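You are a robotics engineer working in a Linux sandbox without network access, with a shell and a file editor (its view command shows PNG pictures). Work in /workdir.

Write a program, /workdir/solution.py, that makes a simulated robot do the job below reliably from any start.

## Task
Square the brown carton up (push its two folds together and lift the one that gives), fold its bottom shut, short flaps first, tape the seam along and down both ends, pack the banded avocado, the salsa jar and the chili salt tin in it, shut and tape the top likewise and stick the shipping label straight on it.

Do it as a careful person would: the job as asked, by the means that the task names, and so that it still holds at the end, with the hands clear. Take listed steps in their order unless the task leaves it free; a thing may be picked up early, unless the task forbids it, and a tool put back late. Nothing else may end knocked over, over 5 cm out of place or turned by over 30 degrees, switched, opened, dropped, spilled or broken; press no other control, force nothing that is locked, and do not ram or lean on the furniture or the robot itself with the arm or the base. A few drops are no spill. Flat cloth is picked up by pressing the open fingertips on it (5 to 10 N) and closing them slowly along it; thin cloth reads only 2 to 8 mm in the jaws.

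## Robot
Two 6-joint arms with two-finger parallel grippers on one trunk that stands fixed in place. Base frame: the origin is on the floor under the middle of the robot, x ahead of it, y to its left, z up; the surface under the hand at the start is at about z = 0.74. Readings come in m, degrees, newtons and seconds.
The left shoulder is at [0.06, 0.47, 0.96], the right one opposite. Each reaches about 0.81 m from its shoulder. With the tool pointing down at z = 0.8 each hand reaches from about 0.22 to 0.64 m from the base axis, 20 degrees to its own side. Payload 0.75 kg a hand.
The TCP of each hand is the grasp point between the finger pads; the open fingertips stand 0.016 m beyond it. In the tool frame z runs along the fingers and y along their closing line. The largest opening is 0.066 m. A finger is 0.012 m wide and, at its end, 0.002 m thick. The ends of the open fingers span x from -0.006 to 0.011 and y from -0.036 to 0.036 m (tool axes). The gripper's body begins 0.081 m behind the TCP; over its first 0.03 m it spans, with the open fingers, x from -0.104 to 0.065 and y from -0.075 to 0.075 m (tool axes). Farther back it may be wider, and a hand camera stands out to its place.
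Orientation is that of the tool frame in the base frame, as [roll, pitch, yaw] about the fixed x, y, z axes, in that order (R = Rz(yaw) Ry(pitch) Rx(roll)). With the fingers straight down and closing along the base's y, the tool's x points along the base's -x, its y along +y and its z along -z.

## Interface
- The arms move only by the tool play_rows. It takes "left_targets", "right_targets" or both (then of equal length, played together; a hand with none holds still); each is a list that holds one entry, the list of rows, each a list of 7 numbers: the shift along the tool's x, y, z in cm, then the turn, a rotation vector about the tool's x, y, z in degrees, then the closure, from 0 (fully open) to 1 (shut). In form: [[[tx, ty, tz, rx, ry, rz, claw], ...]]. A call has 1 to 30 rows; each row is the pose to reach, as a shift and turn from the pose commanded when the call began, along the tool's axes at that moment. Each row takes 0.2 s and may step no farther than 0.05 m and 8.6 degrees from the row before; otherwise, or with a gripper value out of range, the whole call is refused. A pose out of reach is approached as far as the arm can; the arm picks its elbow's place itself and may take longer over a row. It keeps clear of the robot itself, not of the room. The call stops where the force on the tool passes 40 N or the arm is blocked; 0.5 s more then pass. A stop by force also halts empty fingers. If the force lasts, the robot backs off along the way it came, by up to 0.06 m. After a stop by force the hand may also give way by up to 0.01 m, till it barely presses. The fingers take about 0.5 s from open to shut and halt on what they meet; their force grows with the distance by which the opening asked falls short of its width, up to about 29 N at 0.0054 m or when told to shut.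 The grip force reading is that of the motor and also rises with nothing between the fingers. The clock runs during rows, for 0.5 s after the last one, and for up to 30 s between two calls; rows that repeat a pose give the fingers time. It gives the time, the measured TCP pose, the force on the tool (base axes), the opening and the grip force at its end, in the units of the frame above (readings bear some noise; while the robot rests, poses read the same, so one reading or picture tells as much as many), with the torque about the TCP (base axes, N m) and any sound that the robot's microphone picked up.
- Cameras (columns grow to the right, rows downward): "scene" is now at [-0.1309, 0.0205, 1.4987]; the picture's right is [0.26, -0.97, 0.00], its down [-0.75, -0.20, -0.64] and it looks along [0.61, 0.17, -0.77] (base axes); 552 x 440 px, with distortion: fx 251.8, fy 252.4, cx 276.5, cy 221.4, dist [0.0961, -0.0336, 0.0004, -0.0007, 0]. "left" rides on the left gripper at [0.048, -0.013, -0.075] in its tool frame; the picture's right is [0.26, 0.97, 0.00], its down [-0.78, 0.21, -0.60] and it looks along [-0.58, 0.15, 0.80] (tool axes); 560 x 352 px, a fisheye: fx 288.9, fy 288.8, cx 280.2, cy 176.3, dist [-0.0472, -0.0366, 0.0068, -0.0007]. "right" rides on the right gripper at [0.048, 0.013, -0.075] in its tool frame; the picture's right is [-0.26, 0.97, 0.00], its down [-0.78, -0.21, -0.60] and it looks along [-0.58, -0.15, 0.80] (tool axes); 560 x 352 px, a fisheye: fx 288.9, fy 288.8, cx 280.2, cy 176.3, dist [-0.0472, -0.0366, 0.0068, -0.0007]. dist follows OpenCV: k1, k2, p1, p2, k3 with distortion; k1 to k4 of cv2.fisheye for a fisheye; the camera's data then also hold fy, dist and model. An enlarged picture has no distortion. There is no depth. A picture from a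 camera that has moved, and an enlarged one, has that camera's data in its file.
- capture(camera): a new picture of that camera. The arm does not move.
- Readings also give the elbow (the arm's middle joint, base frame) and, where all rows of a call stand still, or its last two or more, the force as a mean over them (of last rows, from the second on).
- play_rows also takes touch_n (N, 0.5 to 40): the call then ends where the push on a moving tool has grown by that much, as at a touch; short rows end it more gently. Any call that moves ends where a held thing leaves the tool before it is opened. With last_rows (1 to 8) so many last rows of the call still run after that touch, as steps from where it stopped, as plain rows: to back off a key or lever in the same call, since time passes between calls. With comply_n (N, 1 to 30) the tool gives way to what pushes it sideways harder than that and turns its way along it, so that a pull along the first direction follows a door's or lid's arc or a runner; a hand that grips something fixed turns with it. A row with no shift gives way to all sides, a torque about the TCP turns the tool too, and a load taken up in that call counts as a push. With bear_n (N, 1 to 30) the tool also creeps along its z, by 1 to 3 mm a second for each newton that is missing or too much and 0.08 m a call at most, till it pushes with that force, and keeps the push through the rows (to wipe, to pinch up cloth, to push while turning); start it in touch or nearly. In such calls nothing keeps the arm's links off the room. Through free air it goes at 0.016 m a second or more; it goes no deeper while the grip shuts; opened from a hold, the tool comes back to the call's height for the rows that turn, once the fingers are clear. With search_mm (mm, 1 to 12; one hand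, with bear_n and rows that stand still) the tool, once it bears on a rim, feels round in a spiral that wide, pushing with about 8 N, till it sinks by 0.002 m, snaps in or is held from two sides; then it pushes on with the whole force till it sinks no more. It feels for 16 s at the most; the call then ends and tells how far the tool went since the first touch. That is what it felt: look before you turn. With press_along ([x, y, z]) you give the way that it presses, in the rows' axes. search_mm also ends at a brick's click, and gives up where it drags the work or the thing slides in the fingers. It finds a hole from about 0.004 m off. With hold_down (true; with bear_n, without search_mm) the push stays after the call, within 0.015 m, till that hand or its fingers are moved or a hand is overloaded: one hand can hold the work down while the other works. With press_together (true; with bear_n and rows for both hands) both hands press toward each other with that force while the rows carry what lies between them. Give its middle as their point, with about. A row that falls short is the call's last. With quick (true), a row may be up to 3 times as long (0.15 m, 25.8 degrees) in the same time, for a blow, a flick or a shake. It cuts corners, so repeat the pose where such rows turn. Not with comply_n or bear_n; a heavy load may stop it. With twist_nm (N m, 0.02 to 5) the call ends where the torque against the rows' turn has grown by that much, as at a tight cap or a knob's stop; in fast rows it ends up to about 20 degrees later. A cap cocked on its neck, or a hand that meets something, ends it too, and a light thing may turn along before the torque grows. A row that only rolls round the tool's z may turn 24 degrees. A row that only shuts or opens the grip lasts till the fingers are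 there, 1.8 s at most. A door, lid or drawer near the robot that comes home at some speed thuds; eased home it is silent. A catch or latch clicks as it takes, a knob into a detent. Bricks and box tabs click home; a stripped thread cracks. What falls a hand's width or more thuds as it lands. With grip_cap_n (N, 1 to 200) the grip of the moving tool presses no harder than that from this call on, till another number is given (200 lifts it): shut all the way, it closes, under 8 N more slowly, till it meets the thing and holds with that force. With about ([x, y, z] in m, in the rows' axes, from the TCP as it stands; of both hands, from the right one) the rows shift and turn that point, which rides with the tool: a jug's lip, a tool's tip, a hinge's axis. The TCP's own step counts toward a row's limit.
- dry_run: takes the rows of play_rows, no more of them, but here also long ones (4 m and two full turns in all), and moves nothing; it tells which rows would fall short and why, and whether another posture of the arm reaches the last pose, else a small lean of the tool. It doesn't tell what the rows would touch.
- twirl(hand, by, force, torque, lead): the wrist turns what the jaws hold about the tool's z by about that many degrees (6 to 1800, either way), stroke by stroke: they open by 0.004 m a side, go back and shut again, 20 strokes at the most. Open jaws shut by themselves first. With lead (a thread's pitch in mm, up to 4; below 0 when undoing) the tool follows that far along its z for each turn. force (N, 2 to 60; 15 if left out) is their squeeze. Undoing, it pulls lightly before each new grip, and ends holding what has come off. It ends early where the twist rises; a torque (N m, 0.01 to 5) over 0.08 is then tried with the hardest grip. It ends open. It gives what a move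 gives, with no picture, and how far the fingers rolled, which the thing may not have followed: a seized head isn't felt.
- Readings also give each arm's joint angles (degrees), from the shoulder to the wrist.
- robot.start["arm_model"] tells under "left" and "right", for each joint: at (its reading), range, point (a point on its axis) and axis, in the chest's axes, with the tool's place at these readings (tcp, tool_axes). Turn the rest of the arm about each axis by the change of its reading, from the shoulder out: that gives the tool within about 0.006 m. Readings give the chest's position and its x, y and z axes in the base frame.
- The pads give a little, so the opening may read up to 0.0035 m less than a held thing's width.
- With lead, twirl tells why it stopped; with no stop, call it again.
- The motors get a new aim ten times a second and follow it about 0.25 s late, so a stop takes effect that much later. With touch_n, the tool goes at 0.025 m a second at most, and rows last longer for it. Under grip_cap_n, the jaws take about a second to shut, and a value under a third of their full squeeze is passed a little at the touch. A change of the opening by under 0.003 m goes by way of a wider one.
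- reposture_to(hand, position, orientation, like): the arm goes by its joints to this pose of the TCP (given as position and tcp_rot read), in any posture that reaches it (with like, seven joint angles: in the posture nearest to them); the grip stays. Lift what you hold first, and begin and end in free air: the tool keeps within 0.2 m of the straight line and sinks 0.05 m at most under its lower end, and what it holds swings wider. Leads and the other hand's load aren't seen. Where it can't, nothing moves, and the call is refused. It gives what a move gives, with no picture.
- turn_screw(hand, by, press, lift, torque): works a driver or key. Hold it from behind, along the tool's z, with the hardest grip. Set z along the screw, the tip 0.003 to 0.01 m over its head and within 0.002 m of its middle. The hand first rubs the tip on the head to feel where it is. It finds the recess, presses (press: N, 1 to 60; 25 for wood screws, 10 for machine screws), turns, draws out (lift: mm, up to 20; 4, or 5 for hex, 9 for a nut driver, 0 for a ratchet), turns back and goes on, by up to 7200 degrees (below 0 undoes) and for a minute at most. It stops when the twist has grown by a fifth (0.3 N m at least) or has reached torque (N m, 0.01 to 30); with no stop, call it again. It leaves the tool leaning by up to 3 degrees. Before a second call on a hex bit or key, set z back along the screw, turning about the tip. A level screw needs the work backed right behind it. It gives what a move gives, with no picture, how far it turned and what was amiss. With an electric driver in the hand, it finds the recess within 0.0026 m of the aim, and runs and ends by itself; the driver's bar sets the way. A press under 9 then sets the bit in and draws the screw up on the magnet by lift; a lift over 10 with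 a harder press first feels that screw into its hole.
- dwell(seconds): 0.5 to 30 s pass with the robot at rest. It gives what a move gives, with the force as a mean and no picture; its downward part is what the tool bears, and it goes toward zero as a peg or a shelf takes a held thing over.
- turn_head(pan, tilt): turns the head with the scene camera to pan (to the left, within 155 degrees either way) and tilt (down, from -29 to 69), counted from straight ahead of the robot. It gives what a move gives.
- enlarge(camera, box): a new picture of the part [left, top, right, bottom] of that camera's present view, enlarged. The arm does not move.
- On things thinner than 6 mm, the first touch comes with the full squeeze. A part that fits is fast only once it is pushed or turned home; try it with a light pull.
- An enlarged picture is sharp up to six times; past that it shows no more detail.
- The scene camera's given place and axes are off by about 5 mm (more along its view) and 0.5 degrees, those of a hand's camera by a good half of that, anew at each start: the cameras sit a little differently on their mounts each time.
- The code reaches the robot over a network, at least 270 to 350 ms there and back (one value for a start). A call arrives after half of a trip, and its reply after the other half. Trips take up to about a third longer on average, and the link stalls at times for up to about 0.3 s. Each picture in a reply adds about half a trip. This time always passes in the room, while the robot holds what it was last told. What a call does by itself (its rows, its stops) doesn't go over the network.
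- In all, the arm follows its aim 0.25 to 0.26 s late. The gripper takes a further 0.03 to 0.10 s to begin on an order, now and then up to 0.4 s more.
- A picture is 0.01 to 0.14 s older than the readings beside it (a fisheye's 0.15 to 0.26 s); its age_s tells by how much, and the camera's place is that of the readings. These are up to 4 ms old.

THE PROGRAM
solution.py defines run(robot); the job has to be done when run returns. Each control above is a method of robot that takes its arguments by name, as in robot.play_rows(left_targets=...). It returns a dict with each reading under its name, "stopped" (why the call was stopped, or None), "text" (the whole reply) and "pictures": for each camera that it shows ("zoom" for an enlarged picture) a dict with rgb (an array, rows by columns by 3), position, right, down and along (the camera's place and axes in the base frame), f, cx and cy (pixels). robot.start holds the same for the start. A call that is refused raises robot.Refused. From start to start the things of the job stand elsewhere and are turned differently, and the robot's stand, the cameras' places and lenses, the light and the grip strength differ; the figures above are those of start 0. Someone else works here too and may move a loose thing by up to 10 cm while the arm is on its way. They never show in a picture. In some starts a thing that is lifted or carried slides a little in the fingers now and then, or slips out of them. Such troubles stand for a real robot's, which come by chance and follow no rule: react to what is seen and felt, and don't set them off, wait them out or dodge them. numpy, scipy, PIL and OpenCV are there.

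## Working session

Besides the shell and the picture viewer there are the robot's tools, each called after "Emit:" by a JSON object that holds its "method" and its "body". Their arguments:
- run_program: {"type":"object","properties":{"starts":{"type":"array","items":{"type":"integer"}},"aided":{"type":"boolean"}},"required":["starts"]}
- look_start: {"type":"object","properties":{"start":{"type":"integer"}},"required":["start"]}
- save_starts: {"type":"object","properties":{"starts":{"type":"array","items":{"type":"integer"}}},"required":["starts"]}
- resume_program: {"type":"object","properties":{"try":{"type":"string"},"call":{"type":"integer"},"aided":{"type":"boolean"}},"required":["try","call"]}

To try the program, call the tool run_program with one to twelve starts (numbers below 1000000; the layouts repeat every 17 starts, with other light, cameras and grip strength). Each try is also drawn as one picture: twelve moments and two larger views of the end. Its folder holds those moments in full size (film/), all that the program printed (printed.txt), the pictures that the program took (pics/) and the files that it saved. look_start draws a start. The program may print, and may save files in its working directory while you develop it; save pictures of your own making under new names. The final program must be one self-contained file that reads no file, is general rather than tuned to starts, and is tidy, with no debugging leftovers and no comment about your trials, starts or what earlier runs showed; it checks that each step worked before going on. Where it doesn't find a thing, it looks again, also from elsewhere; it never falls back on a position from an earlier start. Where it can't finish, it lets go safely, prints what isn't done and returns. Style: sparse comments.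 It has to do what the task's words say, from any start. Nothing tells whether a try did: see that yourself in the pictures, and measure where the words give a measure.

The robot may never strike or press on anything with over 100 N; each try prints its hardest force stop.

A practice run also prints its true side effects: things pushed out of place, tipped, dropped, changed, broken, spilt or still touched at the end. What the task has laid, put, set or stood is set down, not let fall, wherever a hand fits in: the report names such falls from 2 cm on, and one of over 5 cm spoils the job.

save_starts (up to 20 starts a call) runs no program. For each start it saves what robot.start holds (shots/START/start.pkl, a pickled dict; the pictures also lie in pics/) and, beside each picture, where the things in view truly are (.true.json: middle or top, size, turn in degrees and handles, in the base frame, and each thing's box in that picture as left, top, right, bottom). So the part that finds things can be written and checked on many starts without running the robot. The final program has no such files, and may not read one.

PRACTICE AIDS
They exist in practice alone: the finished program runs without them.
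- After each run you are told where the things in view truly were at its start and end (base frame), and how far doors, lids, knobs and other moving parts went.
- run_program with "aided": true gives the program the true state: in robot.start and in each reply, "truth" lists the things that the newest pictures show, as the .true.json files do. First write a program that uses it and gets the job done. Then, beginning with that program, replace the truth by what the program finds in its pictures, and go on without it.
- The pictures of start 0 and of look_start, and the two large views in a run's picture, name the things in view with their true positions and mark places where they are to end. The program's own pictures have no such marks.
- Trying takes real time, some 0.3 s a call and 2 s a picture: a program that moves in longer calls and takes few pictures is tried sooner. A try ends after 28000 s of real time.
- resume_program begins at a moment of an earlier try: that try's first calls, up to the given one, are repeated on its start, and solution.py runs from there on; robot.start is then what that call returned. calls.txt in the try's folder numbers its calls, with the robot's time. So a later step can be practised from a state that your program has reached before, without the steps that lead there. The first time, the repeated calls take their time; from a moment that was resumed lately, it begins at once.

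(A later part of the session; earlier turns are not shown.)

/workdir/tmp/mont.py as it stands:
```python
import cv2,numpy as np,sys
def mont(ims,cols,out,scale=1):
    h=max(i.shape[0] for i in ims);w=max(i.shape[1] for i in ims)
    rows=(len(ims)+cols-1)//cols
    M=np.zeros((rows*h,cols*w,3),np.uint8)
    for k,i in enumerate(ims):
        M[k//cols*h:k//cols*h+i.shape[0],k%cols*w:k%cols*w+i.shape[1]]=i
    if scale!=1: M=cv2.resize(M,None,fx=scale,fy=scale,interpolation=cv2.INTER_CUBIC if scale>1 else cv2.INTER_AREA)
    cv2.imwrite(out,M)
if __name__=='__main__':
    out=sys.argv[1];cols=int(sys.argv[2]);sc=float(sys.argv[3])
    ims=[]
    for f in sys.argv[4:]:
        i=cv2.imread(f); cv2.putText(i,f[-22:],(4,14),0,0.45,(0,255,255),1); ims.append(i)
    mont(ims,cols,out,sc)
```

Emit:
{"method": "run_program", "body": {"starts": [0], "aided": true}}

```text
start 0: the program ran to its end; ended at 8 s after 9 calls; force stops 0; side effects: none; picture: runs/002_start0/film.png
truly, at the start (base frame, m): brown carton middle [0.363, -0.065, 0.742], turned -89.0 degrees; banded avocado middle [0.316, 0.183, 0.772], turned -86.0 degrees; brown carton inside top [0.318, -0.066, 0.813], turned -89.0 degrees; salsa jar middle [0.383, 0.24, 0.778], turned -86.0 degrees; chili salt tin middle [0.388, 0.15, 0.761], turned -86.0 degrees; shipping label middle [0.534, 0.18, 0.815], turned -113.0 degrees; brown carton left wall middle [0.362, -0.035, 0.748], turned to 2.0 degrees (shut 90.0, open 0.0); brown carton left bottom flap middle [0.279, -0.037, 0.748], turned to 0.0 degrees (shut 90.0, open 0.0); brown carton front bottom flap middle [0.276, -0.067, 0.742], turned to 0.0 degrees (shut 90.0, open 0.0); brown carton left top flap middle [0.444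, -0.033, 0.748], turned to 0.0 degrees (shut 90.0, open 0.0); brown carton front top flap middle [0.449, -0.063, 0.742], turned to 0.0 degrees (shut 90.0, open 0.0); brown carton back wall middle [0.366, -0.205, 0.751], turned to 178.0 degrees (shut 90.0, open 0.0); brown carton back bottom flap middle [0.279, -0.207, 0.751], turned to 0.0 degrees (shut 90.0, open 0.0); brown carton back top flap middle [0.452, -0.203, 0.751], turned to 0.0 degrees (shut 90.0, open 0.0); goods tray middle [0.352, 0.193, 0.746], turned -86.0 degrees; label feeder middle [0.558, 0.17, 0.777], turned -113.0 degrees
truly, at the end (base frame, m): brown carton middle [0.363, -0.065, 0.742], turned -89.0 degrees; banded avocado middle [0.316, 0.183, 0.772], turned -86.0 degrees; brown carton inside top [0.318, -0.066, 0.813], turned -89.0 degrees; salsa jar middle [0.383, 0.24, 0.778], turned -86.0 degrees; chili salt tin middle [0.388, 0.15, 0.761], turned -86.0 degrees; shipping label middle [0.534, 0.18, 0.815], turned -113.0 degrees; goods tray middle [0.352, 0.193, 0.746], turned -86.0 degrees; brown carton back bottom flap middle [0.279, -0.207, 0.751], turned to 0.0 degrees (shut 90.0, open 0.0)
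truly, parts that move: brown carton left wall turns from 90 (shut) to 0 (open) degrees: 2 at the start, 2 to 2 on the way, 2 at the end; brown carton left bottom flap turns from 90 (shut) to 0 (open) degrees: 0 at the start, 0 to 0 on the way, 0 at the end; brown carton front bottom flap turns from 90 (shut) to 0 (open) degrees: 0 at the start, 0 to 0 on the way, 0 at the end; brown carton left top flap turns from 90 (shut) to 0 (open) degrees: 0 at the start, 0 to 0 on the way, 0 at the end; brown carton front top flap turns from 90 (shut) to 0 (open) degrees: 0 at the start, 0 to 0 on the way, 0 at the end; brown carton back wall turns from 90 (shut) to 0 (open) degrees: 178 at the start, 178 to 178 on the way, 178 at the end; brown carton back bottom flap turns from 90 (shut) to 0 (open) degrees: 0 at the start, 0 to 0 on the way, 0 at the end; brown carton back top flap turns from 90 (shut) to 0 (open) degrees: 0 at the start, 0 to 0 on the way, 0 at the end
013, 0.498, 1.2558]
right_position: [0.2502, -0.1593, 1.1826]
right_tcp_rot: [-178.6, -0.8, -179.7]
right_contact_force: [1.5, 1.3, -4.7]
right_torque: [0.17, -0.13, -0.02]
right_finger_gap: 0.066
right_finger_force: 0.0
right_joint angles: [58.5, 8.1, 0.0, 55.4, 0.0, 118.1, 58.2]
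right_elbow: [0.113, -0.384, 1.249]
chest position: [-0.0001, -0.0001, 0.9599]
chest axes: [[1.0, 0.0, 0.0], [0.0, 1.0, 0.0], [0.0, 0.0, 1.0]]
head pan, tilt: [-9.9, 45.0]
['stopped', 'text', 'time_s', 'left_position', 'left_tcp_rot', 'left_contact_force', 'left_torque', 'left_finger_gap', 'left_finger_force', 'left_joint angles', 'left_elbow', 'right_position', 'right_tcp_rot', 'right_contact_force', 'right_torque', 'right_finger_gap', 'right_finger_force', 'right_joint angles', 'right_elbow', 'chest position', 'chest axes', 'head pan, tilt', 'truth', 'pictures'] []
taken
4.28 times; it has an f, cx and cy of its own
{'position': array([-0.1244, -0.0144,  1.5066]), 'right': array([-0.1726, -0.985 ,  0.    ]), 'down': array([-0.6963,  0.122 , -0.7073]), 'along': array([ 0.6967, -0.1221, -0.7069]), 'f': 1077.8, 'cx': 336.6, 'cy': 353.7, 'age_s': 0.019, 'rgb': (443, 552, 3)}
5.58 times; it has an f, cx and cy of its own
{'position': array([-0.1244, -0.0144,  1.5066]), 'right': array([-0.1726, -0.985 ,  0.    ]), 'down': array([-0.6963,  0.122 , -0.7073]), 'along': array([ 0.6967, -0.1221, -0.7069]), 'f': 1404.1, 'cx': -148.7, 'cy': 124.3, 'age_s': 0.021, 'rgb': (443, 552, 3)}
3.97 times; it has an f, cx and cy of its own
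{'position': array([-0.1244, -0.0144,  1.5066]), 'right': array([-0.1726, -0.985 ,  0.    ]), 'down': array([-0.6963,  0.122 , -0.7073]), 'along': array([ 0.6967, -0.1221, -0.7069]), 'f': 999.6, 'cx': 246.6, 'cy': 16.5, 'age_s': 0.016, 'rgb': (443, 552, 3)}
9.30 times; it has an f, cx and cy of its own
{'position': array([-0.1244, -0.0144,  1.5066]), 'right': array([-0.1726, -0.985 ,  0.    ]), 'down': array([-0.6963,  0.122 , -0.7073]), 'along': array([ 0.6967, -0.1221, -0.7069]), 'f': 2341.6, 'cx': 1005.3, 'cy': 95.9, 'age_s': 0.035, 'rgb': (443, 552, 3)}
7.02 times; it has an f, cx and cy of its own
{'position': array([-0.1244, -0.0144,  1.5066]), 'right': array([-0.1726, -0.985 ,  0.    ]), 'down': array([-0.6963,  0.122 , -0.7073]), 'along': array([ 0.6967, -0.1221, -0.7069]), 'f': 1768.2, 'cx': 870.4, 'cy': -229.9, 'age_s': 0.03, 'rgb': (443, 552, 3)}
every row is in reach ['stopped', 'text', 'every row is in reach', 'truth', 'pictures']
['Refused', 'start']
```

```bash
cd /workdir; ls -R runs/002_start0; cat runs/002_start0/calls.txt; head -c 5000 runs/002_start0/printed.txt | tail -c 2500
```

```text
runs/002_start0:
calls.txt
film
film.png
pics
printed.txt
solution.py

runs/002_start0/film:
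00_0s.png
01_0s.png
02_0s.png
03_5s.png
04_5s.png
05_5s.png
06_5s.png
07_5s.png
08_5s.png
09_8s.png
10_8s.png
11_8s.png

runs/002_start0/pics:
000_left.json
000_left.png
000_right.json
000_right.png
000_scene.json
000_scene.png
003_scene.json
003_scene.png
004_zoom.json
004_zoom.png
005_zoom.json
005_zoom.png
006_zoom.json
006_zoom.png
007_zoom.json
007_zoom.png
008_zoom.json
008_zoom.png
1 2.4 s play_rows
2 4.1 s turn_head
3 4.5 s capture
4 5.2 s enlarge
5 5.8 s enlarge
6 6.3 s enlarge
7 6.9 s enlarge
8 7.4 s enlarge
9 8.1 s dry_run
.0, 'shut_open': [90.0, 0.0]}, {'name': 'brown carton back bottom flap', 'centre': [0.279, -0.207, 0.751], 'handles': [[0.253, -0.24, 0.751]], 'moves': 'turns', 'axis': [0.02, -1.0, 0.0], 'pivot': [0.315, -0.206, 0.751], 'now': 0.0, 'shut_open': [90.0, 0.0]}, {'name': 'brown carton back top flap', 'centre': [0.452, -0.203, 0.751], 'handles': [[0.479, -0.203, 0.751]], 'moves': 'turns', 'axis': [-0.02, 1.0, 0.0], 'pivot': [0.416, -0.204, 0.751], 'now': 0.0, 'shut_open': [90.0, 0.0]}, {'name': 'goods tray', 'centre': [0.352, 0.193, 0.746], 'size': [0.2, 0.16, 0.013], 'yaw': -86.0, 'tilt': 0, 'foot_top_z': [0.74, 0.753]}, {'name': 'label feeder', 'centre': [0.558, 0.17, 0.777], 'size': [0.12, 0.118, 0.075], 'yaw': -113.0, 'tilt': 0, 'foot_top_z': [0.74, 0.815]}]
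time_s: 2.4
left_position: [0.261, 0.3939, 1.1154]
left_tcp_rot: [-180.0, -0.3, 179.9]
left_contact_force: [4.8, -2.6, 3.6]
left_torque: [-0.06, -0.22, 0.0]
left_finger_gap: 0.066
left_finger_force: 0.0
left_joint angles: [20.7, -26.0, 0.0, 104.6, 0.1, 101.7, 20.5]
left_elbow: [-0.013, 0.498, 1.2558]
right_position: [0.251, -0.1596, 1.1819]
right_tcp_rot: [-178.6, -0.8, -179.7]
right_contact_force: [0.2, 0.0, -5.5]
right_torque: [0.12, -0.13, 0.01]
right_finger_gap: 0.066
right_finger_force: 0.0
right_joint angles: [58.4, 8.1, 0.0, 55.5, 0.0, 118.0, 58.1]
right_elbow: [0.113, -0.384, 1.249]
left joints allow a turn about the tool's z of: [190.0, -150.0]
right joints allow a turn about the tool's z of: [110.0, -230.0]
chest position: [-0.0001, -0.0001, 0.9599]
chest axes: [[1.0, 0.0, 0.0], [0.0, 1.0, 0.0], [0.0, 0.0, 1.0]]
head pan, tilt: [15.0, 50.5]
['stopped', 'text', 'time_s', 'left_position', 'left_tcp_rot', 'left_contact_force', 'left_torque', 'left_finger_gap', 'left_finger_force', 'left_joint angles', 'left_elbow', 'right_position', 'right_tcp_rot', 'right_contact_force', 'right_torque', 'right_finger_gap', 'right_finger_force', 'right_joint angles', 'right_elbow', "left joints allow a turn about the tool's z of", "right joints allow a turn about the tool's z of", 'chest position', 'chest axes', 'head pan, tilt', 'truth', 'pictures'] []
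time_s: 4.1
left_position: [0.2604, 0.3943, 1.1153]
left_tcp_rot: [179.9, -0.5, 179.9]
left_contact_force: [4.9, -1.5, 2.8]
left_torque: [-0.14, -0.17, -0.03]
left_finger_gap: 0.066
left_finger_force: 0.0
left_joint angles: [20.7, -26.0, 0.0, 104.7, 0.0, 101.9, 20.5]
left_elbow: [-0.013, 0.498, 1.2558]
right_position: [0.2502, -0.1593, 1.1826]
right_tcp_rot: [-17
```

View /workdir/runs/002_start0/film.png

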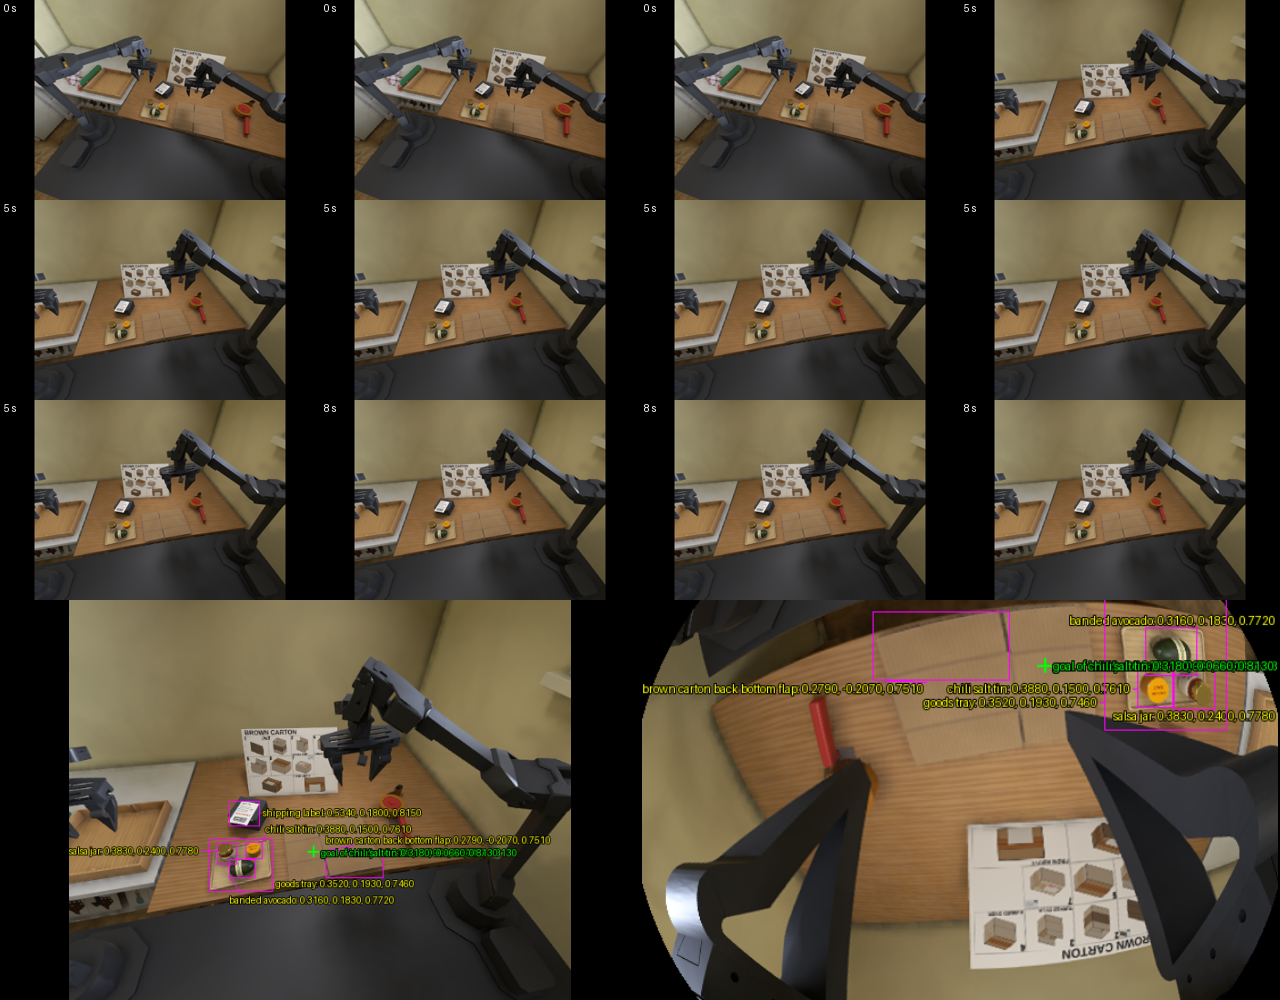

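```bash
cd /workdir; mkdir -p dev; cat > dev/lib0.py <<'E'
import numpy as np, cv2, time
from scipy.spatial.transform import Rotation as Rot
np.set_printoptions(precision=4,suppress=True,linewidth=150)
A=lambda *v: np.array(v,float)
def unit(v): v=np.asarray(v,float); return v/np.linalg.norm(v)
def rot(axis,deg): return Rot.from_rotvec(unit(axis)*np.radians(deg)).as_matrix()
def Rz(d): return rot([0,0,1],d)
DOWN=np.diag([-1.,1,-1])
def frame(z,y):
    z=unit(z); x=unit(np.cross(y,z)); return np.c_[x,np.cross(z,x),z]
def rv(R): return Rot.from_matrix(R).as_rotvec(degrees=True)
def rpy(R): return Rot.from_matrix(R).as_euler('xyz',degrees=True)
class Rig:
    def __init__(s,robot):
        s.robot=robot; s.r=robot.start
        s.cmd={h:s.pose(h) for h in('left','right')}
        s.claw={h:float(np.clip(1-s.r[h+'_finger_gap']/0.066,0,1)) for h in s.cmd}
    def pose(s,h): return np.array(s.r[h+'_position']),Rot.from_euler('xyz',s.r[h+'_tcp_rot'],degrees=True).as_matrix()
    def take(s,r):
        if 'time_s' in r: s.r=r
        return r
    def play(s,paths,**kw):
        "paths: hand -> list of (p,R,claw) rows"
        n=max(len(v) for v in paths.values())
        paths={h:v+[v[-1]]*(n-len(v)) for h,v in paths.items()}
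        for k in range(0,n,30):
            a={}
            for h,v in paths.items():
                p0,R0=s.cmd[h]
                a[h+'_targets']=[[[*map(float,R0.T@(p-p0)*100),*map(float,rv(R0.T@R)),float(c)] for p,R,c in v[k:k+30]]]
            r=s.take(s.robot.play_rows(**a,**kw))
            for h,v in paths.items():
                p,R,c=v[k:k+30][-1]; s.cmd[h]=(p,R); s.claw[h]=c
            if r['stopped']:
                print('STOP',r['stopped'])
                for h in paths: s.cmd[h]=s.pose(h)
                break
        return r
    def steps(s,a,b,v,w):
        return int(max(1,np.ceil(np.linalg.norm(b[0]-a[0])/v),np.ceil(np.linalg.norm(rv(a[1].T@b[1]))/w)))
    def go(s,v=0.035,w=8,n=0,**kw):
        "left=[(p,R,claw),...]"
        way={h:kw.pop(h) for h in('left','right') if h in kw}
        way={h:(x if isinstance(x,list) else [x]) for h,x in way.items()}
        cur={h:(*s.cmd[h],s.claw[h]) for h in way}; paths={h:[] for h in way}
        for k in range(max(map(len,way.values()))):
            nx={}
            for h in way:
                t=way[h][k] if k<len(way[h]) else cur[h]
                t=tuple(t)+(None,)*(3-len(t))
                nx[h]=tuple(c if x is None else x for x,c in zip(t,cur[h]))
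                nx[h]=(np.array(nx[h][0],float),)+nx[h][1:]
            m=max(n,max(s.steps(cur[h],nx[h],v,w) for h in way))
            for h in way:
                a,b=cur[h],nx[h]; d=rv(a[1].T@b[1])
                for i in range(1,m+1):
                    t=i/m
                    paths[h].append((a[0]+t*(b[0]-a[0]),a[1]@Rot.from_rotvec(t*d,degrees=True).as_matrix(),a[2]+t*(b[2]-a[2])))
            cur=nx
        return s.play(paths,**kw)
    def show(s,tag='',hands=('left','right')):
        for h in hands:
            p,R=s.pose(h); cp,cR=s.cmd[h]
            print(f"{tag} t={s.r['time_s']} {h[0]} p={p} dp={np.round((p-cp)*1000,1)} dR={np.round(rv(R@cR.T),1)} F={s.r[h+'_contact_force']} gap={s.r[h+'_finger_gap']} gf={s.r[h+'_finger_force']}")
    def snap(s,cam):
        r=s.robot.capture(camera=cam); s.last=r; return r['pictures'][cam]
    def zoom(s,pic,X,w,cam='scene'):
        u,v=project(pic,np.array([X]))[0]
        H,W=pic['rgb'].shape[:2]
        hw=w*pic['f']/np.linalg.norm(np.array(X)-pic['position']); hh=hw*H/W
        u=np.clip(u,hw,W-hw); v=np.clip(v,hh,H-hh)
        r=s.robot.enlarge(camera=cam,box=[int(u-hw),int(v-hh),int(u+hw),int(v+hh)]); s.last=r
        return r['pictures']['zoom']
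def project(p,X):
    d=np.atleast_2d(X)-np.array(p['position'])
    x,y,z=d@np.array(p['right']),d@np.array(p['down']),d@np.array(p['along'])
    k=p.get('dist')
    if p.get('model')=='fisheye':
        r=np.hypot(x,y)+1e-12; t=np.arctan2(r,z); t=t*(1+k[0]*t**2+k[1]*t**4+k[2]*t**6+k[3]*t**8)
        x,y=x/r*t,y/r*t
    else:
        x,y=x/z,y/z
        if k is not None:
            r2=x*x+y*y; g=1+k[0]*r2+k[1]*r2**2+k[4]*r2**3
            x,y=x*g+2*k[2]*x*y+k[3]*(r2+2*x*x),y*g+k[2]*(r2+2*y*y)+2*k[3]*x*y
    return np.c_[p['cx']+p['f']*x,p['cy']+p.get('fy',p['f'])*y]
E
cat > mk.sh <<'E'
#!/bin/bash
cat "$@" > /workdir/solution.py
E
chmod +x mk.sh
cat > dev/p1.py <<'E'
def run(robot):
    g=Rig(robot)
    g.go(left=([0.3,0.40,1.1],DOWN),right=([0.33,-0.62,1.05],DOWN)); g.show()
    g.take(robot.turn_head(pan=-10,tilt=45))
    p=g.snap('scene')
    g.zoom(p,[0.7,-0.12,0.86],0.21)
    g.zoom(p,[0.7,-0.04,0.9],0.11)
    g.zoom(p,[0.7,-0.2,0.9],0.11)
    g.zoom(p,[0.68,-0.04,0.8],0.11)
    g.zoom(p,[0.68,-0.2,0.8],0.11)
    g.go(right=([0.38,-0.42,0.93],DOWN)); g.show()
    g.snap('right'); print(g.last['truth'])
    g.go(right=([0.50,-0.42,0.88],DOWN)); g.show()
    g.snap('right'); print(g.last['truth'])
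    g.go(right=([0.46,-0.30,0.85],Rz(-90)@rot([0,1,0],-20)@DOWN)); g.show()
    g.snap('right'); print(g.last['truth'])
    g.go(right=([0.46,-0.55,0.9],DOWN)); g.show()
    g.go(right=([0.46,-0.55,0.85],Rz(90)@rot([0,1,0],-20)@DOWN)); g.show()
    g.snap('right'); print(g.last['truth'])
E
./mk.sh dev/lib0.py dev/p1.py
```

```text
(no output)
```

Emit:
{"method": "run_program", "body": {"starts": [0], "aided": true}}

```text
start 0: the program ran to its end; ended at 25 s after 17 calls; force stops 0; side effects: none; picture: runs/003_start0/film.png
truly, at the start (base frame, m): brown carton middle [0.363, -0.065, 0.742], turned -89.0 degrees; banded avocado middle [0.316, 0.183, 0.772], turned -86.0 degrees; brown carton inside top [0.318, -0.066, 0.813], turned -89.0 degrees; salsa jar middle [0.383, 0.24, 0.778], turned -86.0 degrees; chili salt tin middle [0.388, 0.15, 0.761], turned -86.0 degrees; shipping label middle [0.534, 0.18, 0.815], turned -113.0 degrees; brown carton left wall middle [0.362, -0.035, 0.748], turned to 2.0 degrees (shut 90.0, open 0.0); brown carton left bottom flap middle [0.279, -0.037, 0.748], turned to 0.0 degrees (shut 90.0, open 0.0); brown carton front bottom flap middle [0.276, -0.067, 0.742], turned to 0.0 degrees (shut 90.0, open 0.0); brown carton left top flap middle [0.444, -0.033, 0.748], turned to 0.0 degrees (shut 90.0, open 0.0); brown carton front top flap middle [0.449, -0.063, 0.742], turned to 0.0 degrees (shut 90.0, open 0.0); brown carton back wall middle [0.366, -0.205, 0.751], turned to 178.0 degrees (shut 90.0, open 0.0); brown carton back bottom flap middle [0.279, -0.207, 0.751], turned to 0.0 degrees (shut 90.0, open 0.0); brown carton back top flap middle [0.452, -0.203, 0.751], turned to 0.0 degrees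 (shut 90.0, open 0.0); goods tray middle [0.352, 0.193, 0.746], turned -86.0 degrees; label feeder middle [0.558, 0.17, 0.777], turned -113.0 degrees
truly, at the end (base frame, m): brown carton middle [0.363, -0.065, 0.742], turned -89.0 degrees; banded avocado middle [0.316, 0.183, 0.772], turned -86.0 degrees; brown carton inside top [0.318, -0.066, 0.813], turned -89.0 degrees; salsa jar middle [0.383, 0.24, 0.778], turned -86.0 degrees; chili salt tin middle [0.388, 0.15, 0.761], turned -86.0 degrees; shipping label middle [0.534, 0.18, 0.815], turned -113.0 degrees; red tape gun middle [0.467, -0.441, 0.769], turned -10.0 degrees; brown carton right top flap middle [0.449, -0.233, 0.744], turned to -0.0 degrees (shut 90.0, open 0.0); brown carton right wall middle [0.367, -0.236, 0.744], turned to 2.0 degrees (shut 90.0, open 0.0); brown carton back top flap middle [0.452, -0.203, 0.751], turned to 0.0 degrees (shut 90.0, open 0.0); brown carton back wall middle [0.366, -0.205, 0.751], turned to 178.0 degrees (shut 90.0, open 0.0); brown carton back bottom flap middle [0.279, -0.207, 0.751], turned to 0.0 degrees (shut 90.0, open 0.0); goods tray middle [0.352, 0.193, 0.746], turned -86.0 degrees
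truly, parts that move: brown carton left wall turns from 90 (shut) to 0 (open) degrees: 2 at the start, 2 to 2 on the way, 2 at the end; brown carton left bottom flap turns from 90 (shut) to 0 (open) degrees: 0 at the start, 0 to 0 on the way, 0 at the end; brown carton front bottom flap turns from 90 (shut) to 0 (open) degrees: 0 at the start, 0 to 0 on the way, 0 at the end; brown carton left top flap turns from 90 (shut) to 0 (open) degrees: 0 at the start, 0 to 0 on the way, 0 at the end; brown carton front top flap turns from 90 (shut) to 0 (open) degrees: 0 at the start, 0 to 0 on the way, 0 at the end; brown carton back wall turns from 90 (shut) to 0 (open) degrees: 178 at the start, 178 to 178 on the way, 178 at the end; brown carton back bottom flap turns from 90 (shut) to 0 (open) degrees: 0 at the start, 0 to 0 on the way, 0 at the end; brown carton back top flap turns from 90 (shut) to 0 (open) degrees: 0 at the start, 0 to 0 on the way, 0 at the end
.4 -4.2] dR=[ 1.   0.1 -0.3] F=[-9.2, 1.4, -1.9] gap=0.066 gf=0.0
 t=24.5 l p=[0.3009 0.3994 1.1001] dp=[ 0.9 -0.6  0.1] dR=[-0.   0.3  0.2] F=[1.4, -1.2, 0.4] gap=0.066 gf=0.1
 t=24.5 r p=[ 0.4572 -0.5459  0.8469] dp=[-2.8  4.1 -3.1] dR=[ 1.1  0.2 -0.2] F=[-7.5, 3.4, 0.4] gap=0.066 gf=0.1
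[{'name': 'brown carton', 'centre': [0.363, -0.065, 0.742], 'size': [0.2, 0.101, 0.004], 'yaw': -89.0, 'tilt': 0, 'foot_top_z': [0.74, 0.743]}, {'name': 'banded avocado', 'centre': [0.316, 0.183, 0.772], 'size': [0.083, 0.054, 0.054], 'yaw': -86.0, 'tilt': 0, 'foot_top_z': [0.745, 0.799]}, {'name': 'brown carton inside', 'top': [0.318, -0.066, 0.813], 'size': [0.188, 0.128], 'yaw': -89.0}, {'name': 'salsa jar', 'centre': [0.383, 0.24, 0.778], 'size': [0.052, 0.052, 0.066], 'yaw': -86.0, 'tilt': 0, 'foot_top_z': [0.745, 0.811]}, {'name': 'chili salt tin', 'centre': [0.388, 0.15, 0.761], 'size': [0.048, 0.048, 0.032], 'yaw': -86.0, 'tilt': 0, 'foot_top_z': [0.745, 0.777]}, {'name': 'shipping label', 'centre': [0.534, 0.18, 0.815], 'size': [0.076, 0.114, 0.0], 'yaw': -113.0, 'tilt': 0, 'foot_top_z': [0.814, 0.816]}, {'name': 'red tape gun', 'centre': [0.467, -0.441, 0.769], 'size': [0.307, 0.125, 0.058], 'yaw': -10.0, 'tilt': 0, 'foot_top_z': [0.74, 0.798], 'handles': [[0.372, -0.442, 0.769]]}, {'name': 'brown carton right top flap', 'centre': [0.449, -0.233, 0.744], 'handles': [[0.476, -0.233, 0.744]], 'moves': 'turns', 'axis': [0.02, -1.0, 0.03], 'pivot': [0.413, -0.234, 0.744], 'now': -0.0, 'shut_open': [90.0, 0.0]}, {'name': 'brown carton right wall', 'centre': [0.367, -0.236, 0.744], 'moves': 'turns', 'axis': [-1.0, -0.02, 0.0], 'pivot': [0.365, -0.165, 0.743], 'now': 2.0, 'shut_open': [90.0, 0.0]}, {'name': 'brown carton back top flap', 'centre': [0.452, -0.203, 0.751], 'handles': [[0.479, -0.203, 0.751]], 'moves': 'turns', 'axis': [-0.02, 1.0, 0.0], 'pivot': [0.416, -0.204, 0.751], 'now': 0.0, 'shut_open': [90.0, 0.0]}, {'name': 'brown carton back wall', 'centre': [0.366, -0.205, 0.751], 'moves': 'turns', 'axis': [-1.0, -0.02, 0.0], 'pivot': [0.368, -0.305, 0.749], 'now':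 178.0, 'shut_open': [90.0, 0.0]}, {'name': 'brown carton back bottom flap', 'centre': [0.279, -0.207, 0.751], 'handles': [[0.253, -0.24, 0.751]], 'moves': 'turns', 'axis': [0.02, -1.0, 0.0], 'pivot': [0.315, -0.206, 0.751], 'now': 0.0, 'shut_open': [90.0, 0.0]}, {'name': 'goods tray', 'centre': [0.352, 0.193, 0.746], 'size': [0.2, 0.16, 0.013], 'yaw': -86.0, 'tilt': 0, 'foot_top_z': [0.74, 0.753]}]
```

```bash
cd /workdir; ls runs/003_start0/pics/*.png; cd runs/003_start0/pics; python3 /workdir/tmp/mont.py /workdir/tmp/a.png 2 1.3 005_zoom.png 006_zoom.png 007_zoom.png 008_zoom.png; python3 /workdir/tmp/mont.py /workdir/tmp/b.png 2 1.4 01*_right.png; grep '^ t=' ../printed.txt
```

```text
runs/003_start0/pics/000_left.png
runs/003_start0/pics/000_right.png
runs/003_start0/pics/000_scene.png
runs/003_start0/pics/004_scene.png
runs/003_start0/pics/005_zoom.png
runs/003_start0/pics/006_zoom.png
runs/003_start0/pics/007_zoom.png
runs/003_start0/pics/008_zoom.png
runs/003_start0/pics/009_zoom.png
runs/003_start0/pics/012_right.png
runs/003_start0/pics/014_right.png
runs/003_start0/pics/017_right.png
runs/003_start0/pics/021_right.png
 t=4.0 l p=[0.3028 0.3987 1.1001] dp=[ 2.8 -1.3  0.1] dR=[-0.1  0.1  0.2] F=[6.3, -2.7, 3.2] gap=0.066 gf=0.0
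 t=4.0 r p=[ 0.3269 -0.6178  1.0438] dp=[-3.1  2.2 -6.2] dR=[1.3 0.  0.1] F=[-6.4, 2.8, -5.3] gap=0.066 gf=0.0
 t=11.3 l p=[0.3018 0.3991 1.0998] dp=[ 1.8 -0.9 -0.2] dR=[-0.   0.3  0.2] F=[5.2, -1.2, 1.2] gap=0.066 gf=0.0
 t=11.3 r p=[ 0.3785 -0.4197  0.9317] dp=[-1.5  0.3  1.7] dR=[ 1.  -0.2  0.3] F=[0.1, -1.0, 2.9] gap=0.066 gf=0.1
 t=13.5 l p=[0.3016 0.3992 1.0998] dp=[ 1.6 -0.8 -0.2] dR=[-0.   0.3  0.2] F=[4.1, -2.2, 1.1] gap=0.066 gf=0.0
 t=13.5 r p=[ 0.4969 -0.4161  0.877 ] dp=[-3.1  3.9 -3. ] dR=[0.9 0.2 0.2] F=[-10.1, -0.3, -0.6] gap=0.066 gf=0.0
 t=17.4 l p=[0.3014 0.3993 1.0999] dp=[ 1.4 -0.7 -0.1] dR=[-0.   0.3  0.2] F=[2.7, -1.6, 0.9] gap=0.066 gf=0.0
 t=17.4 r p=[ 0.4577 -0.2989  0.8513] dp=[-2.3  1.1  1.3] dR=[0.7 0.3 0.1] F=[-9.4, -6.2, -0.1] gap=0.066 gf=0.0
 t=21.2 l p=[0.3011 0.3993 1.1   ] dp=[ 1.1 -0.7  0. ] dR=[-0.   0.3  0.2] F=[1.1, -1.2, 0.8] gap=0.066 gf=0.1
 t=21.2 r p=[ 0.455  -0.5476  0.8958] dp=[-5.   2.4 -4.2] dR=[ 1.   0.1 -0.3] F=[-9.2, 1.4, -1.9] gap=0.066 gf=0.0
 t=24.5 l p=[0.3009 0.3994 1.1001] dp=[ 0.9 -0.6  0.1] dR=[-0.   0.3  0.2] F=[1.4, -1.2, 0.4] gap=0.066 gf=0.1
 t=24.5 r p=[ 0.4572 -0.5459  0.8469] dp=[-2.8  4.1 -3.1] dR=[ 1.1  0.2 -0.2] F=[-7.5, 3.4, 0.4] gap=0.066 gf=0.1
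```

View /workdir/tmp/a.png

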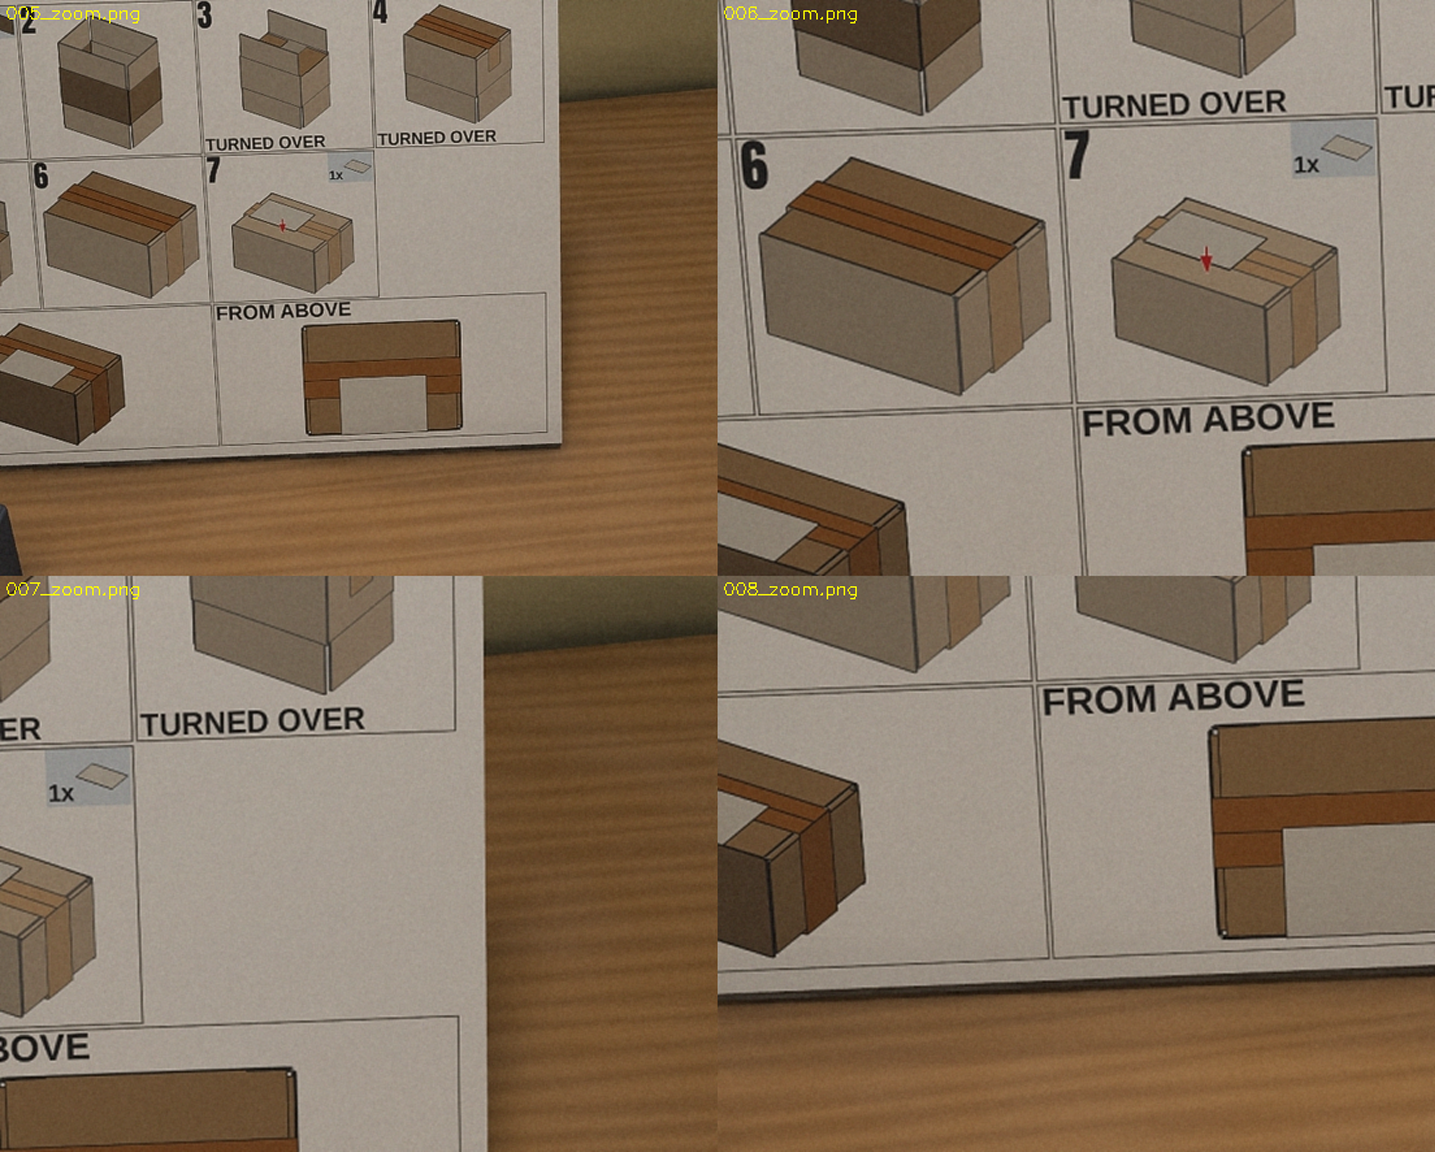

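View /workdir/tmp/b.png

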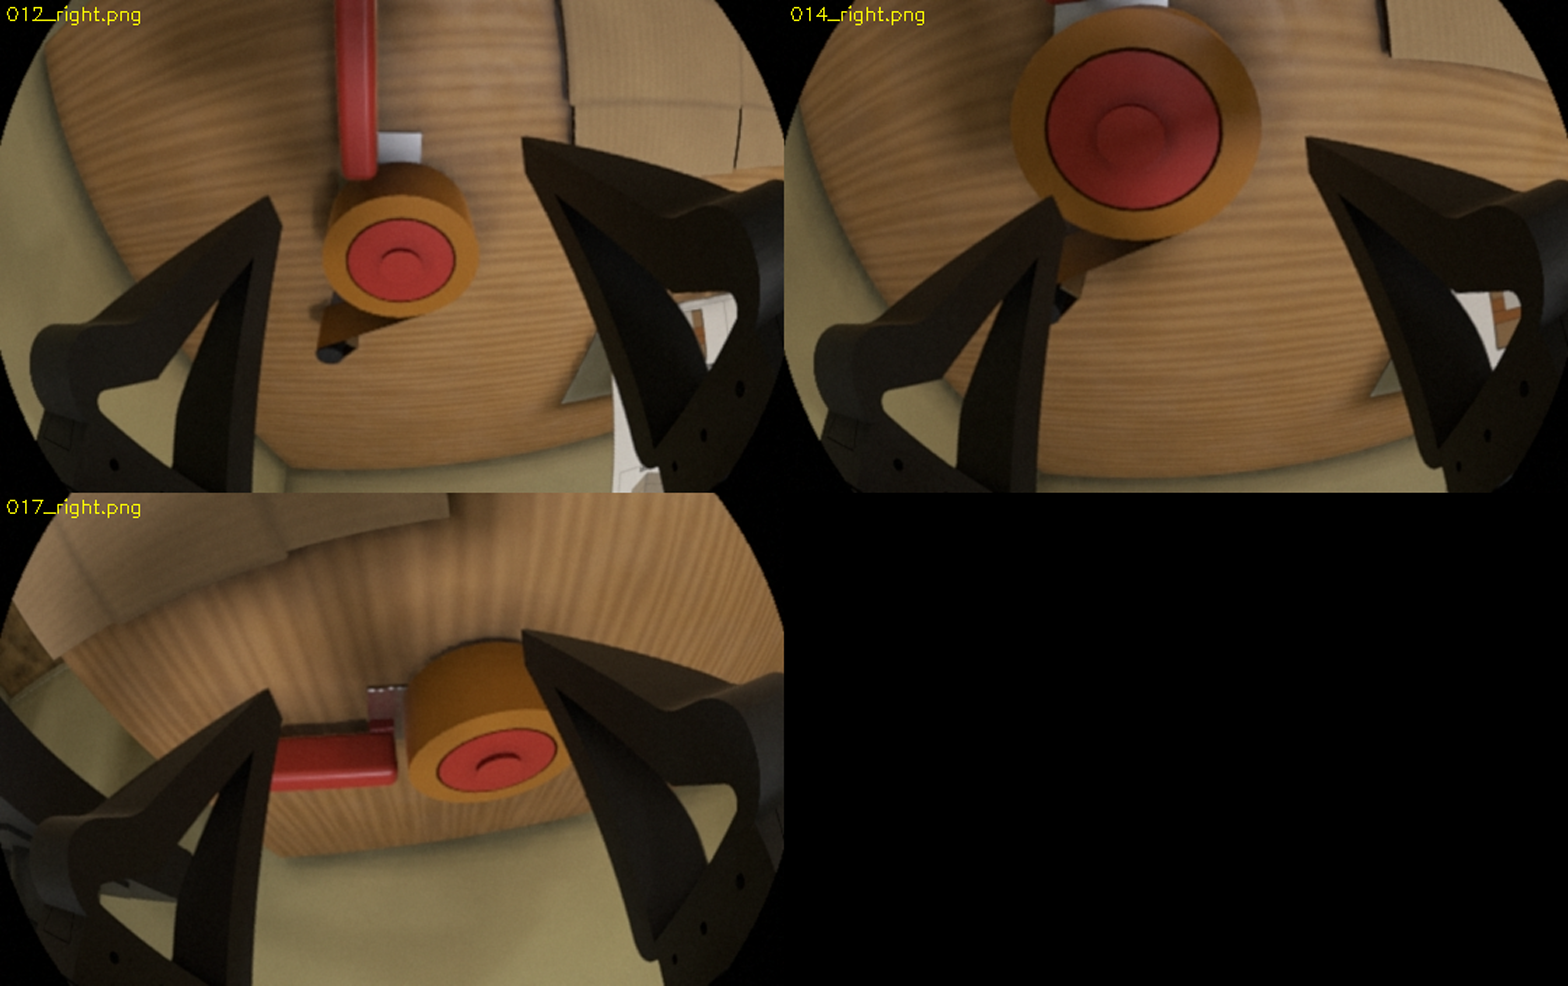

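```bash
cd /workdir; cat >> dev/lib0.py <<'E'
CAM={'right':(A(0.048,0.013,-0.075),A(-0.58,-0.15,0.80)),'left':(A(0.048,-0.013,-0.075),A(-0.58,0.15,0.80))}
def aim(h,X,R,d):
    "tool pose with orientation R whose camera is d from X and sees it between/above the fingers"
    c,a=CAM[h]; a=unit(A(-0.45,a[1]*0.6,0.88))
    return (np.array(X)-R@(c+d*a),R)
def tr(r,name):
    for t in r.get('truth',[]):
        if t['name']==name: return t
E
cat > dev/p1.py <<'E'
def run(robot):
    g=Rig(robot)
    g.go(left=([0.3,0.40,1.1],DOWN),right=([0.33,-0.62,1.05],DOWN))
    g.take(robot.turn_head(pan=-10,tilt=45))
    p=g.snap('scene')
    g.zoom(p,[0.75,-0.06,0.88],0.25)
    g.zoom(p,[0.49,-0.44,0.77],0.17)
    g.zoom(p,[0.55,0.17,0.8],0.11)
    X=A(0.53,-0.445,0.77)
    for R,XX,d in ((DOWN,X,0.26),(rot([0,1,0],-25)@DOWN,X,0.26),(rot([0,1,0],20)@DOWN,X,0.24),(Rz(90)@rot([0,1,0],-35)@DOWN,X,0.24),(Rz(90)@rot([0,1,0],-35)@DOWN,X+A(0.05,0,0),0.18),(DOWN,X,0.3),(Rz(-90)@rot([0,1,0],-35)@DOWN,X,0.24),(Rz(-90)@rot([0,1,0],-35)@DOWN,X+A(0.05,0,0),0.18)):
        P=aim('right',XX,R,d)
        g.go(right=[(g.cmd['right'][0]+A(0,0,0.05),None),(P[0]+A(0,0,0.05),P[1]),P]); g.show(hands=['right'])
        p=g.snap('right'); g.zoom(p,XX,0.11*d/0.24,'right')
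    X=A(0.53,0.18,0.81)
    for R,XX,d in ((Rz(-23)@rot([0,1,0],-35)@DOWN,X,0.2),(Rz(-90)@rot([0,1,0],-40)@DOWN,X,0.22)):
        P=aim('left',XX,R,d)
        g.go(left=[(g.cmd['left'][0]+A(0,0,0.05),None),(P[0]+A(0,0,0.05),P[1]),P]); g.show(hands=['left'])
        p=g.snap('left'); g.zoom(p,XX,0.11*d/0.24,'left')
E
./mk.sh dev/lib0.py dev/p1.py
```

```text
(no output)
```

Emit:
{"method": "run_program", "body": {"starts": [0]}}

```text
start 0: the program ran to its end; ended at 53 s after 36 calls; force stops 0; side effects: none; picture: runs/004_start0/film.png
truly, at the start (base frame, m): brown carton middle [0.363, -0.065, 0.742], turned -89.0 degrees; banded avocado middle [0.316, 0.183, 0.772], turned -86.0 degrees; brown carton inside top [0.318, -0.066, 0.813], turned -89.0 degrees; salsa jar middle [0.383, 0.24, 0.778], turned -86.0 degrees; chili salt tin middle [0.388, 0.15, 0.761], turned -86.0 degrees; shipping label middle [0.534, 0.18, 0.815], turned -113.0 degrees; brown carton left wall middle [0.362, -0.035, 0.748], turned to 2.0 degrees (shut 90.0, open 0.0); brown carton left bottom flap middle [0.279, -0.037, 0.748], turned to 0.0 degrees (shut 90.0, open 0.0); brown carton front bottom flap middle [0.276, -0.067, 0.742], turned to 0.0 degrees (shut 90.0, open 0.0); brown carton left top flap middle [0.444, -0.033, 0.748], turned to 0.0 degrees (shut 90.0, open 0.0); brown carton front top flap middle [0.449, -0.063, 0.742], turned to 0.0 degrees (shut 90.0, open 0.0); brown carton back wall middle [0.366, -0.205, 0.751], turned to 178.0 degrees (shut 90.0, open 0.0); brown carton back bottom flap middle [0.279, -0.207, 0.751], turned to 0.0 degrees (shut 90.0, open 0.0); brown carton back top flap middle [0.452, -0.203, 0.751], turned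 to 0.0 degrees (shut 90.0, open 0.0); goods tray middle [0.352, 0.193, 0.746], turned -86.0 degrees; label feeder middle [0.558, 0.17, 0.777], turned -113.0 degrees
truly, at the end (base frame, m): brown carton middle [0.363, -0.065, 0.742], turned -89.0 degrees; banded avocado middle [0.316, 0.183, 0.772], turned -86.0 degrees; brown carton inside top [0.318, -0.066, 0.813], turned -89.0 degrees; salsa jar middle [0.383, 0.24, 0.778], turned -86.0 degrees; chili salt tin middle [0.388, 0.15, 0.761], turned -86.0 degrees; shipping label middle [0.534, 0.18, 0.815], turned -113.0 degrees; red tape gun middle [0.467, -0.441, 0.769], turned -10.0 degrees; label feeder middle [0.558, 0.17, 0.777], turned -113.0 degrees; brown carton right top flap middle [0.449, -0.233, 0.744], turned to -0.0 degrees (shut 90.0, open 0.0); brown carton back top flap middle [0.452, -0.203, 0.751], turned to 0.0 degrees (shut 90.0, open 0.0); goods tray middle [0.352, 0.193, 0.746], turned -86.0 degrees; brown carton back wall middle [0.366, -0.205, 0.751], turned to 178.0 degrees (shut 90.0, open 0.0); brown carton front top flap middle [0.449, -0.063, 0.742], turned to 0.0 degrees (shut 90.0, open 0.0); brown carton back bottom flap middle [0.279, -0.207, 0.751], turned to 0.0 degrees (shut 90.0, open 0.0); brown carton left top flap middle [0.444, -0.033, 0.748], turned to 0.0 degrees (shut 90.0, open 0.0); carton leaflet middle [0.775, -0.037, 0.873], turned -96.0 degrees
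truly, parts that move: brown carton left wall turns from 90 (shut) to 0 (open) degrees: 2 at the start, 2 to 2 on the way, 2 at the end; brown carton left bottom flap turns from 90 (shut) to 0 (open) degrees: 0 at the start, 0 to 0 on the way, 0 at the end; brown carton front bottom flap turns from 90 (shut) to 0 (open) degrees: 0 at the start, 0 to 0 on the way, 0 at the end; brown carton left top flap turns from 90 (shut) to 0 (open) degrees: 0 at the start, 0 to 0 on the way, 0 at the end; brown carton front top flap turns from 90 (shut) to 0 (open) degrees: 0 at the start, 0 to 0 on the way, 0 at the end; brown carton back wall turns from 90 (shut) to 0 (open) degrees: 178 at the start, 178 to 178 on the way, 178 at the end; brown carton back bottom flap turns from 90 (shut) to 0 (open) degrees: 0 at the start, 0 to 0 on the way, 0 at the end; brown carton back top flap turns from 90 (shut) to 0 (open) degrees: 0 at the start, 0 to 0 on the way, 0 at the end
 t=11.2 r p=[ 0.4603 -0.4334  0.9311] dp=[0.2 1.  5.6] dR=[ 1.  -0.3  0.2] F=[1.7, -1.2, 3.5] gap=0.066 gf=0.1
 t=14.9 r p=[ 0.4026 -0.4306  0.8856] dp=[1.7 3.8 4.2] dR=[ 1.2 -0.1 -0.2] F=[1.8, -0.1, 4.3] gap=0.066 gf=0.1
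 t=19.1 r p=[ 0.5197 -0.4345  0.9238] dp=[-0.3  1.7  3.5] dR=[ 0.8 -0.4 -0.1] F=[1.9, 0.6, 3.3] gap=0.066 gf=0.2
 t=24.6 r p=[ 0.5216 -0.5726  0.8483] dp=[0.4 1.3 0.3] dR=[ 0.9 -0.   0. ] F=[2.5, -0.8, 3.2] gap=0.066 gf=0.2
 t=28.0 r p=[ 0.5763 -0.5174  0.8207] dp=[-0.4  3.7  0.7] dR=[0.8 0.  0.1] F=[3.0, -1.3, 3.8] gap=0.066 gf=0.1
 t=33.5 r p=[ 0.4429 -0.4304  0.9637] dp=[0.9 0.4 2.7] dR=[ 1.2 -0.3 -0.3] F=[1.6, 0.3, 3.5] gap=0.066 gf=0.1
 t=38.8 r p=[ 0.5402 -0.3143  0.8518] dp=[1.4 1.8 3.8] dR=[ 0.9 -0.  -0.2] F=[2.1, 1.3, 3.3] gap=0.066 gf=0.2
 t=42.3 r p=[ 0.5842 -0.365   0.8243] dp=[0.9 3.9 4.3] dR=[ 1.  -0.  -0.3] F=[2.5, 1.0, 3.3] gap=0.066 gf=0.0
 t=47.2 l p=[0.4448 0.2114 0.8738] dp=[ 3.  -0.5  4.5] dR=[-0.2 -0.2  0.3] F=[2.2, 0.2, 3.3] gap=0.066 gf=0.1
 t=52.0 l p=[0.5244 0.296  0.8745] dp=[ 1.4 -0.8  5.8] dR=[-0.2 -0.2 -0.3] F=[2.1, 0.8, 2.6] gap=0.066 gf=0.1
```

```bash
cd /workdir/runs/004_start0/pics; Z=($(ls *zoom.png)); echo ${Z[@]}; python3 /workdir/tmp/mont.py /workdir/tmp/a.png 3 1 ${Z[@]:3:8}; python3 /workdir/tmp/mont.py /workdir/tmp/b.png 3 1 ${Z[@]:0:3} ${Z[@]:11:2}
```

```text
005_zoom.png 006_zoom.png 007_zoom.png 011_zoom.png 014_zoom.png 018_zoom.png 022_zoom.png 025_zoom.png 029_zoom.png 033_zoom.png 036_zoom.png 040_zoom.png 044_zoom.png
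```

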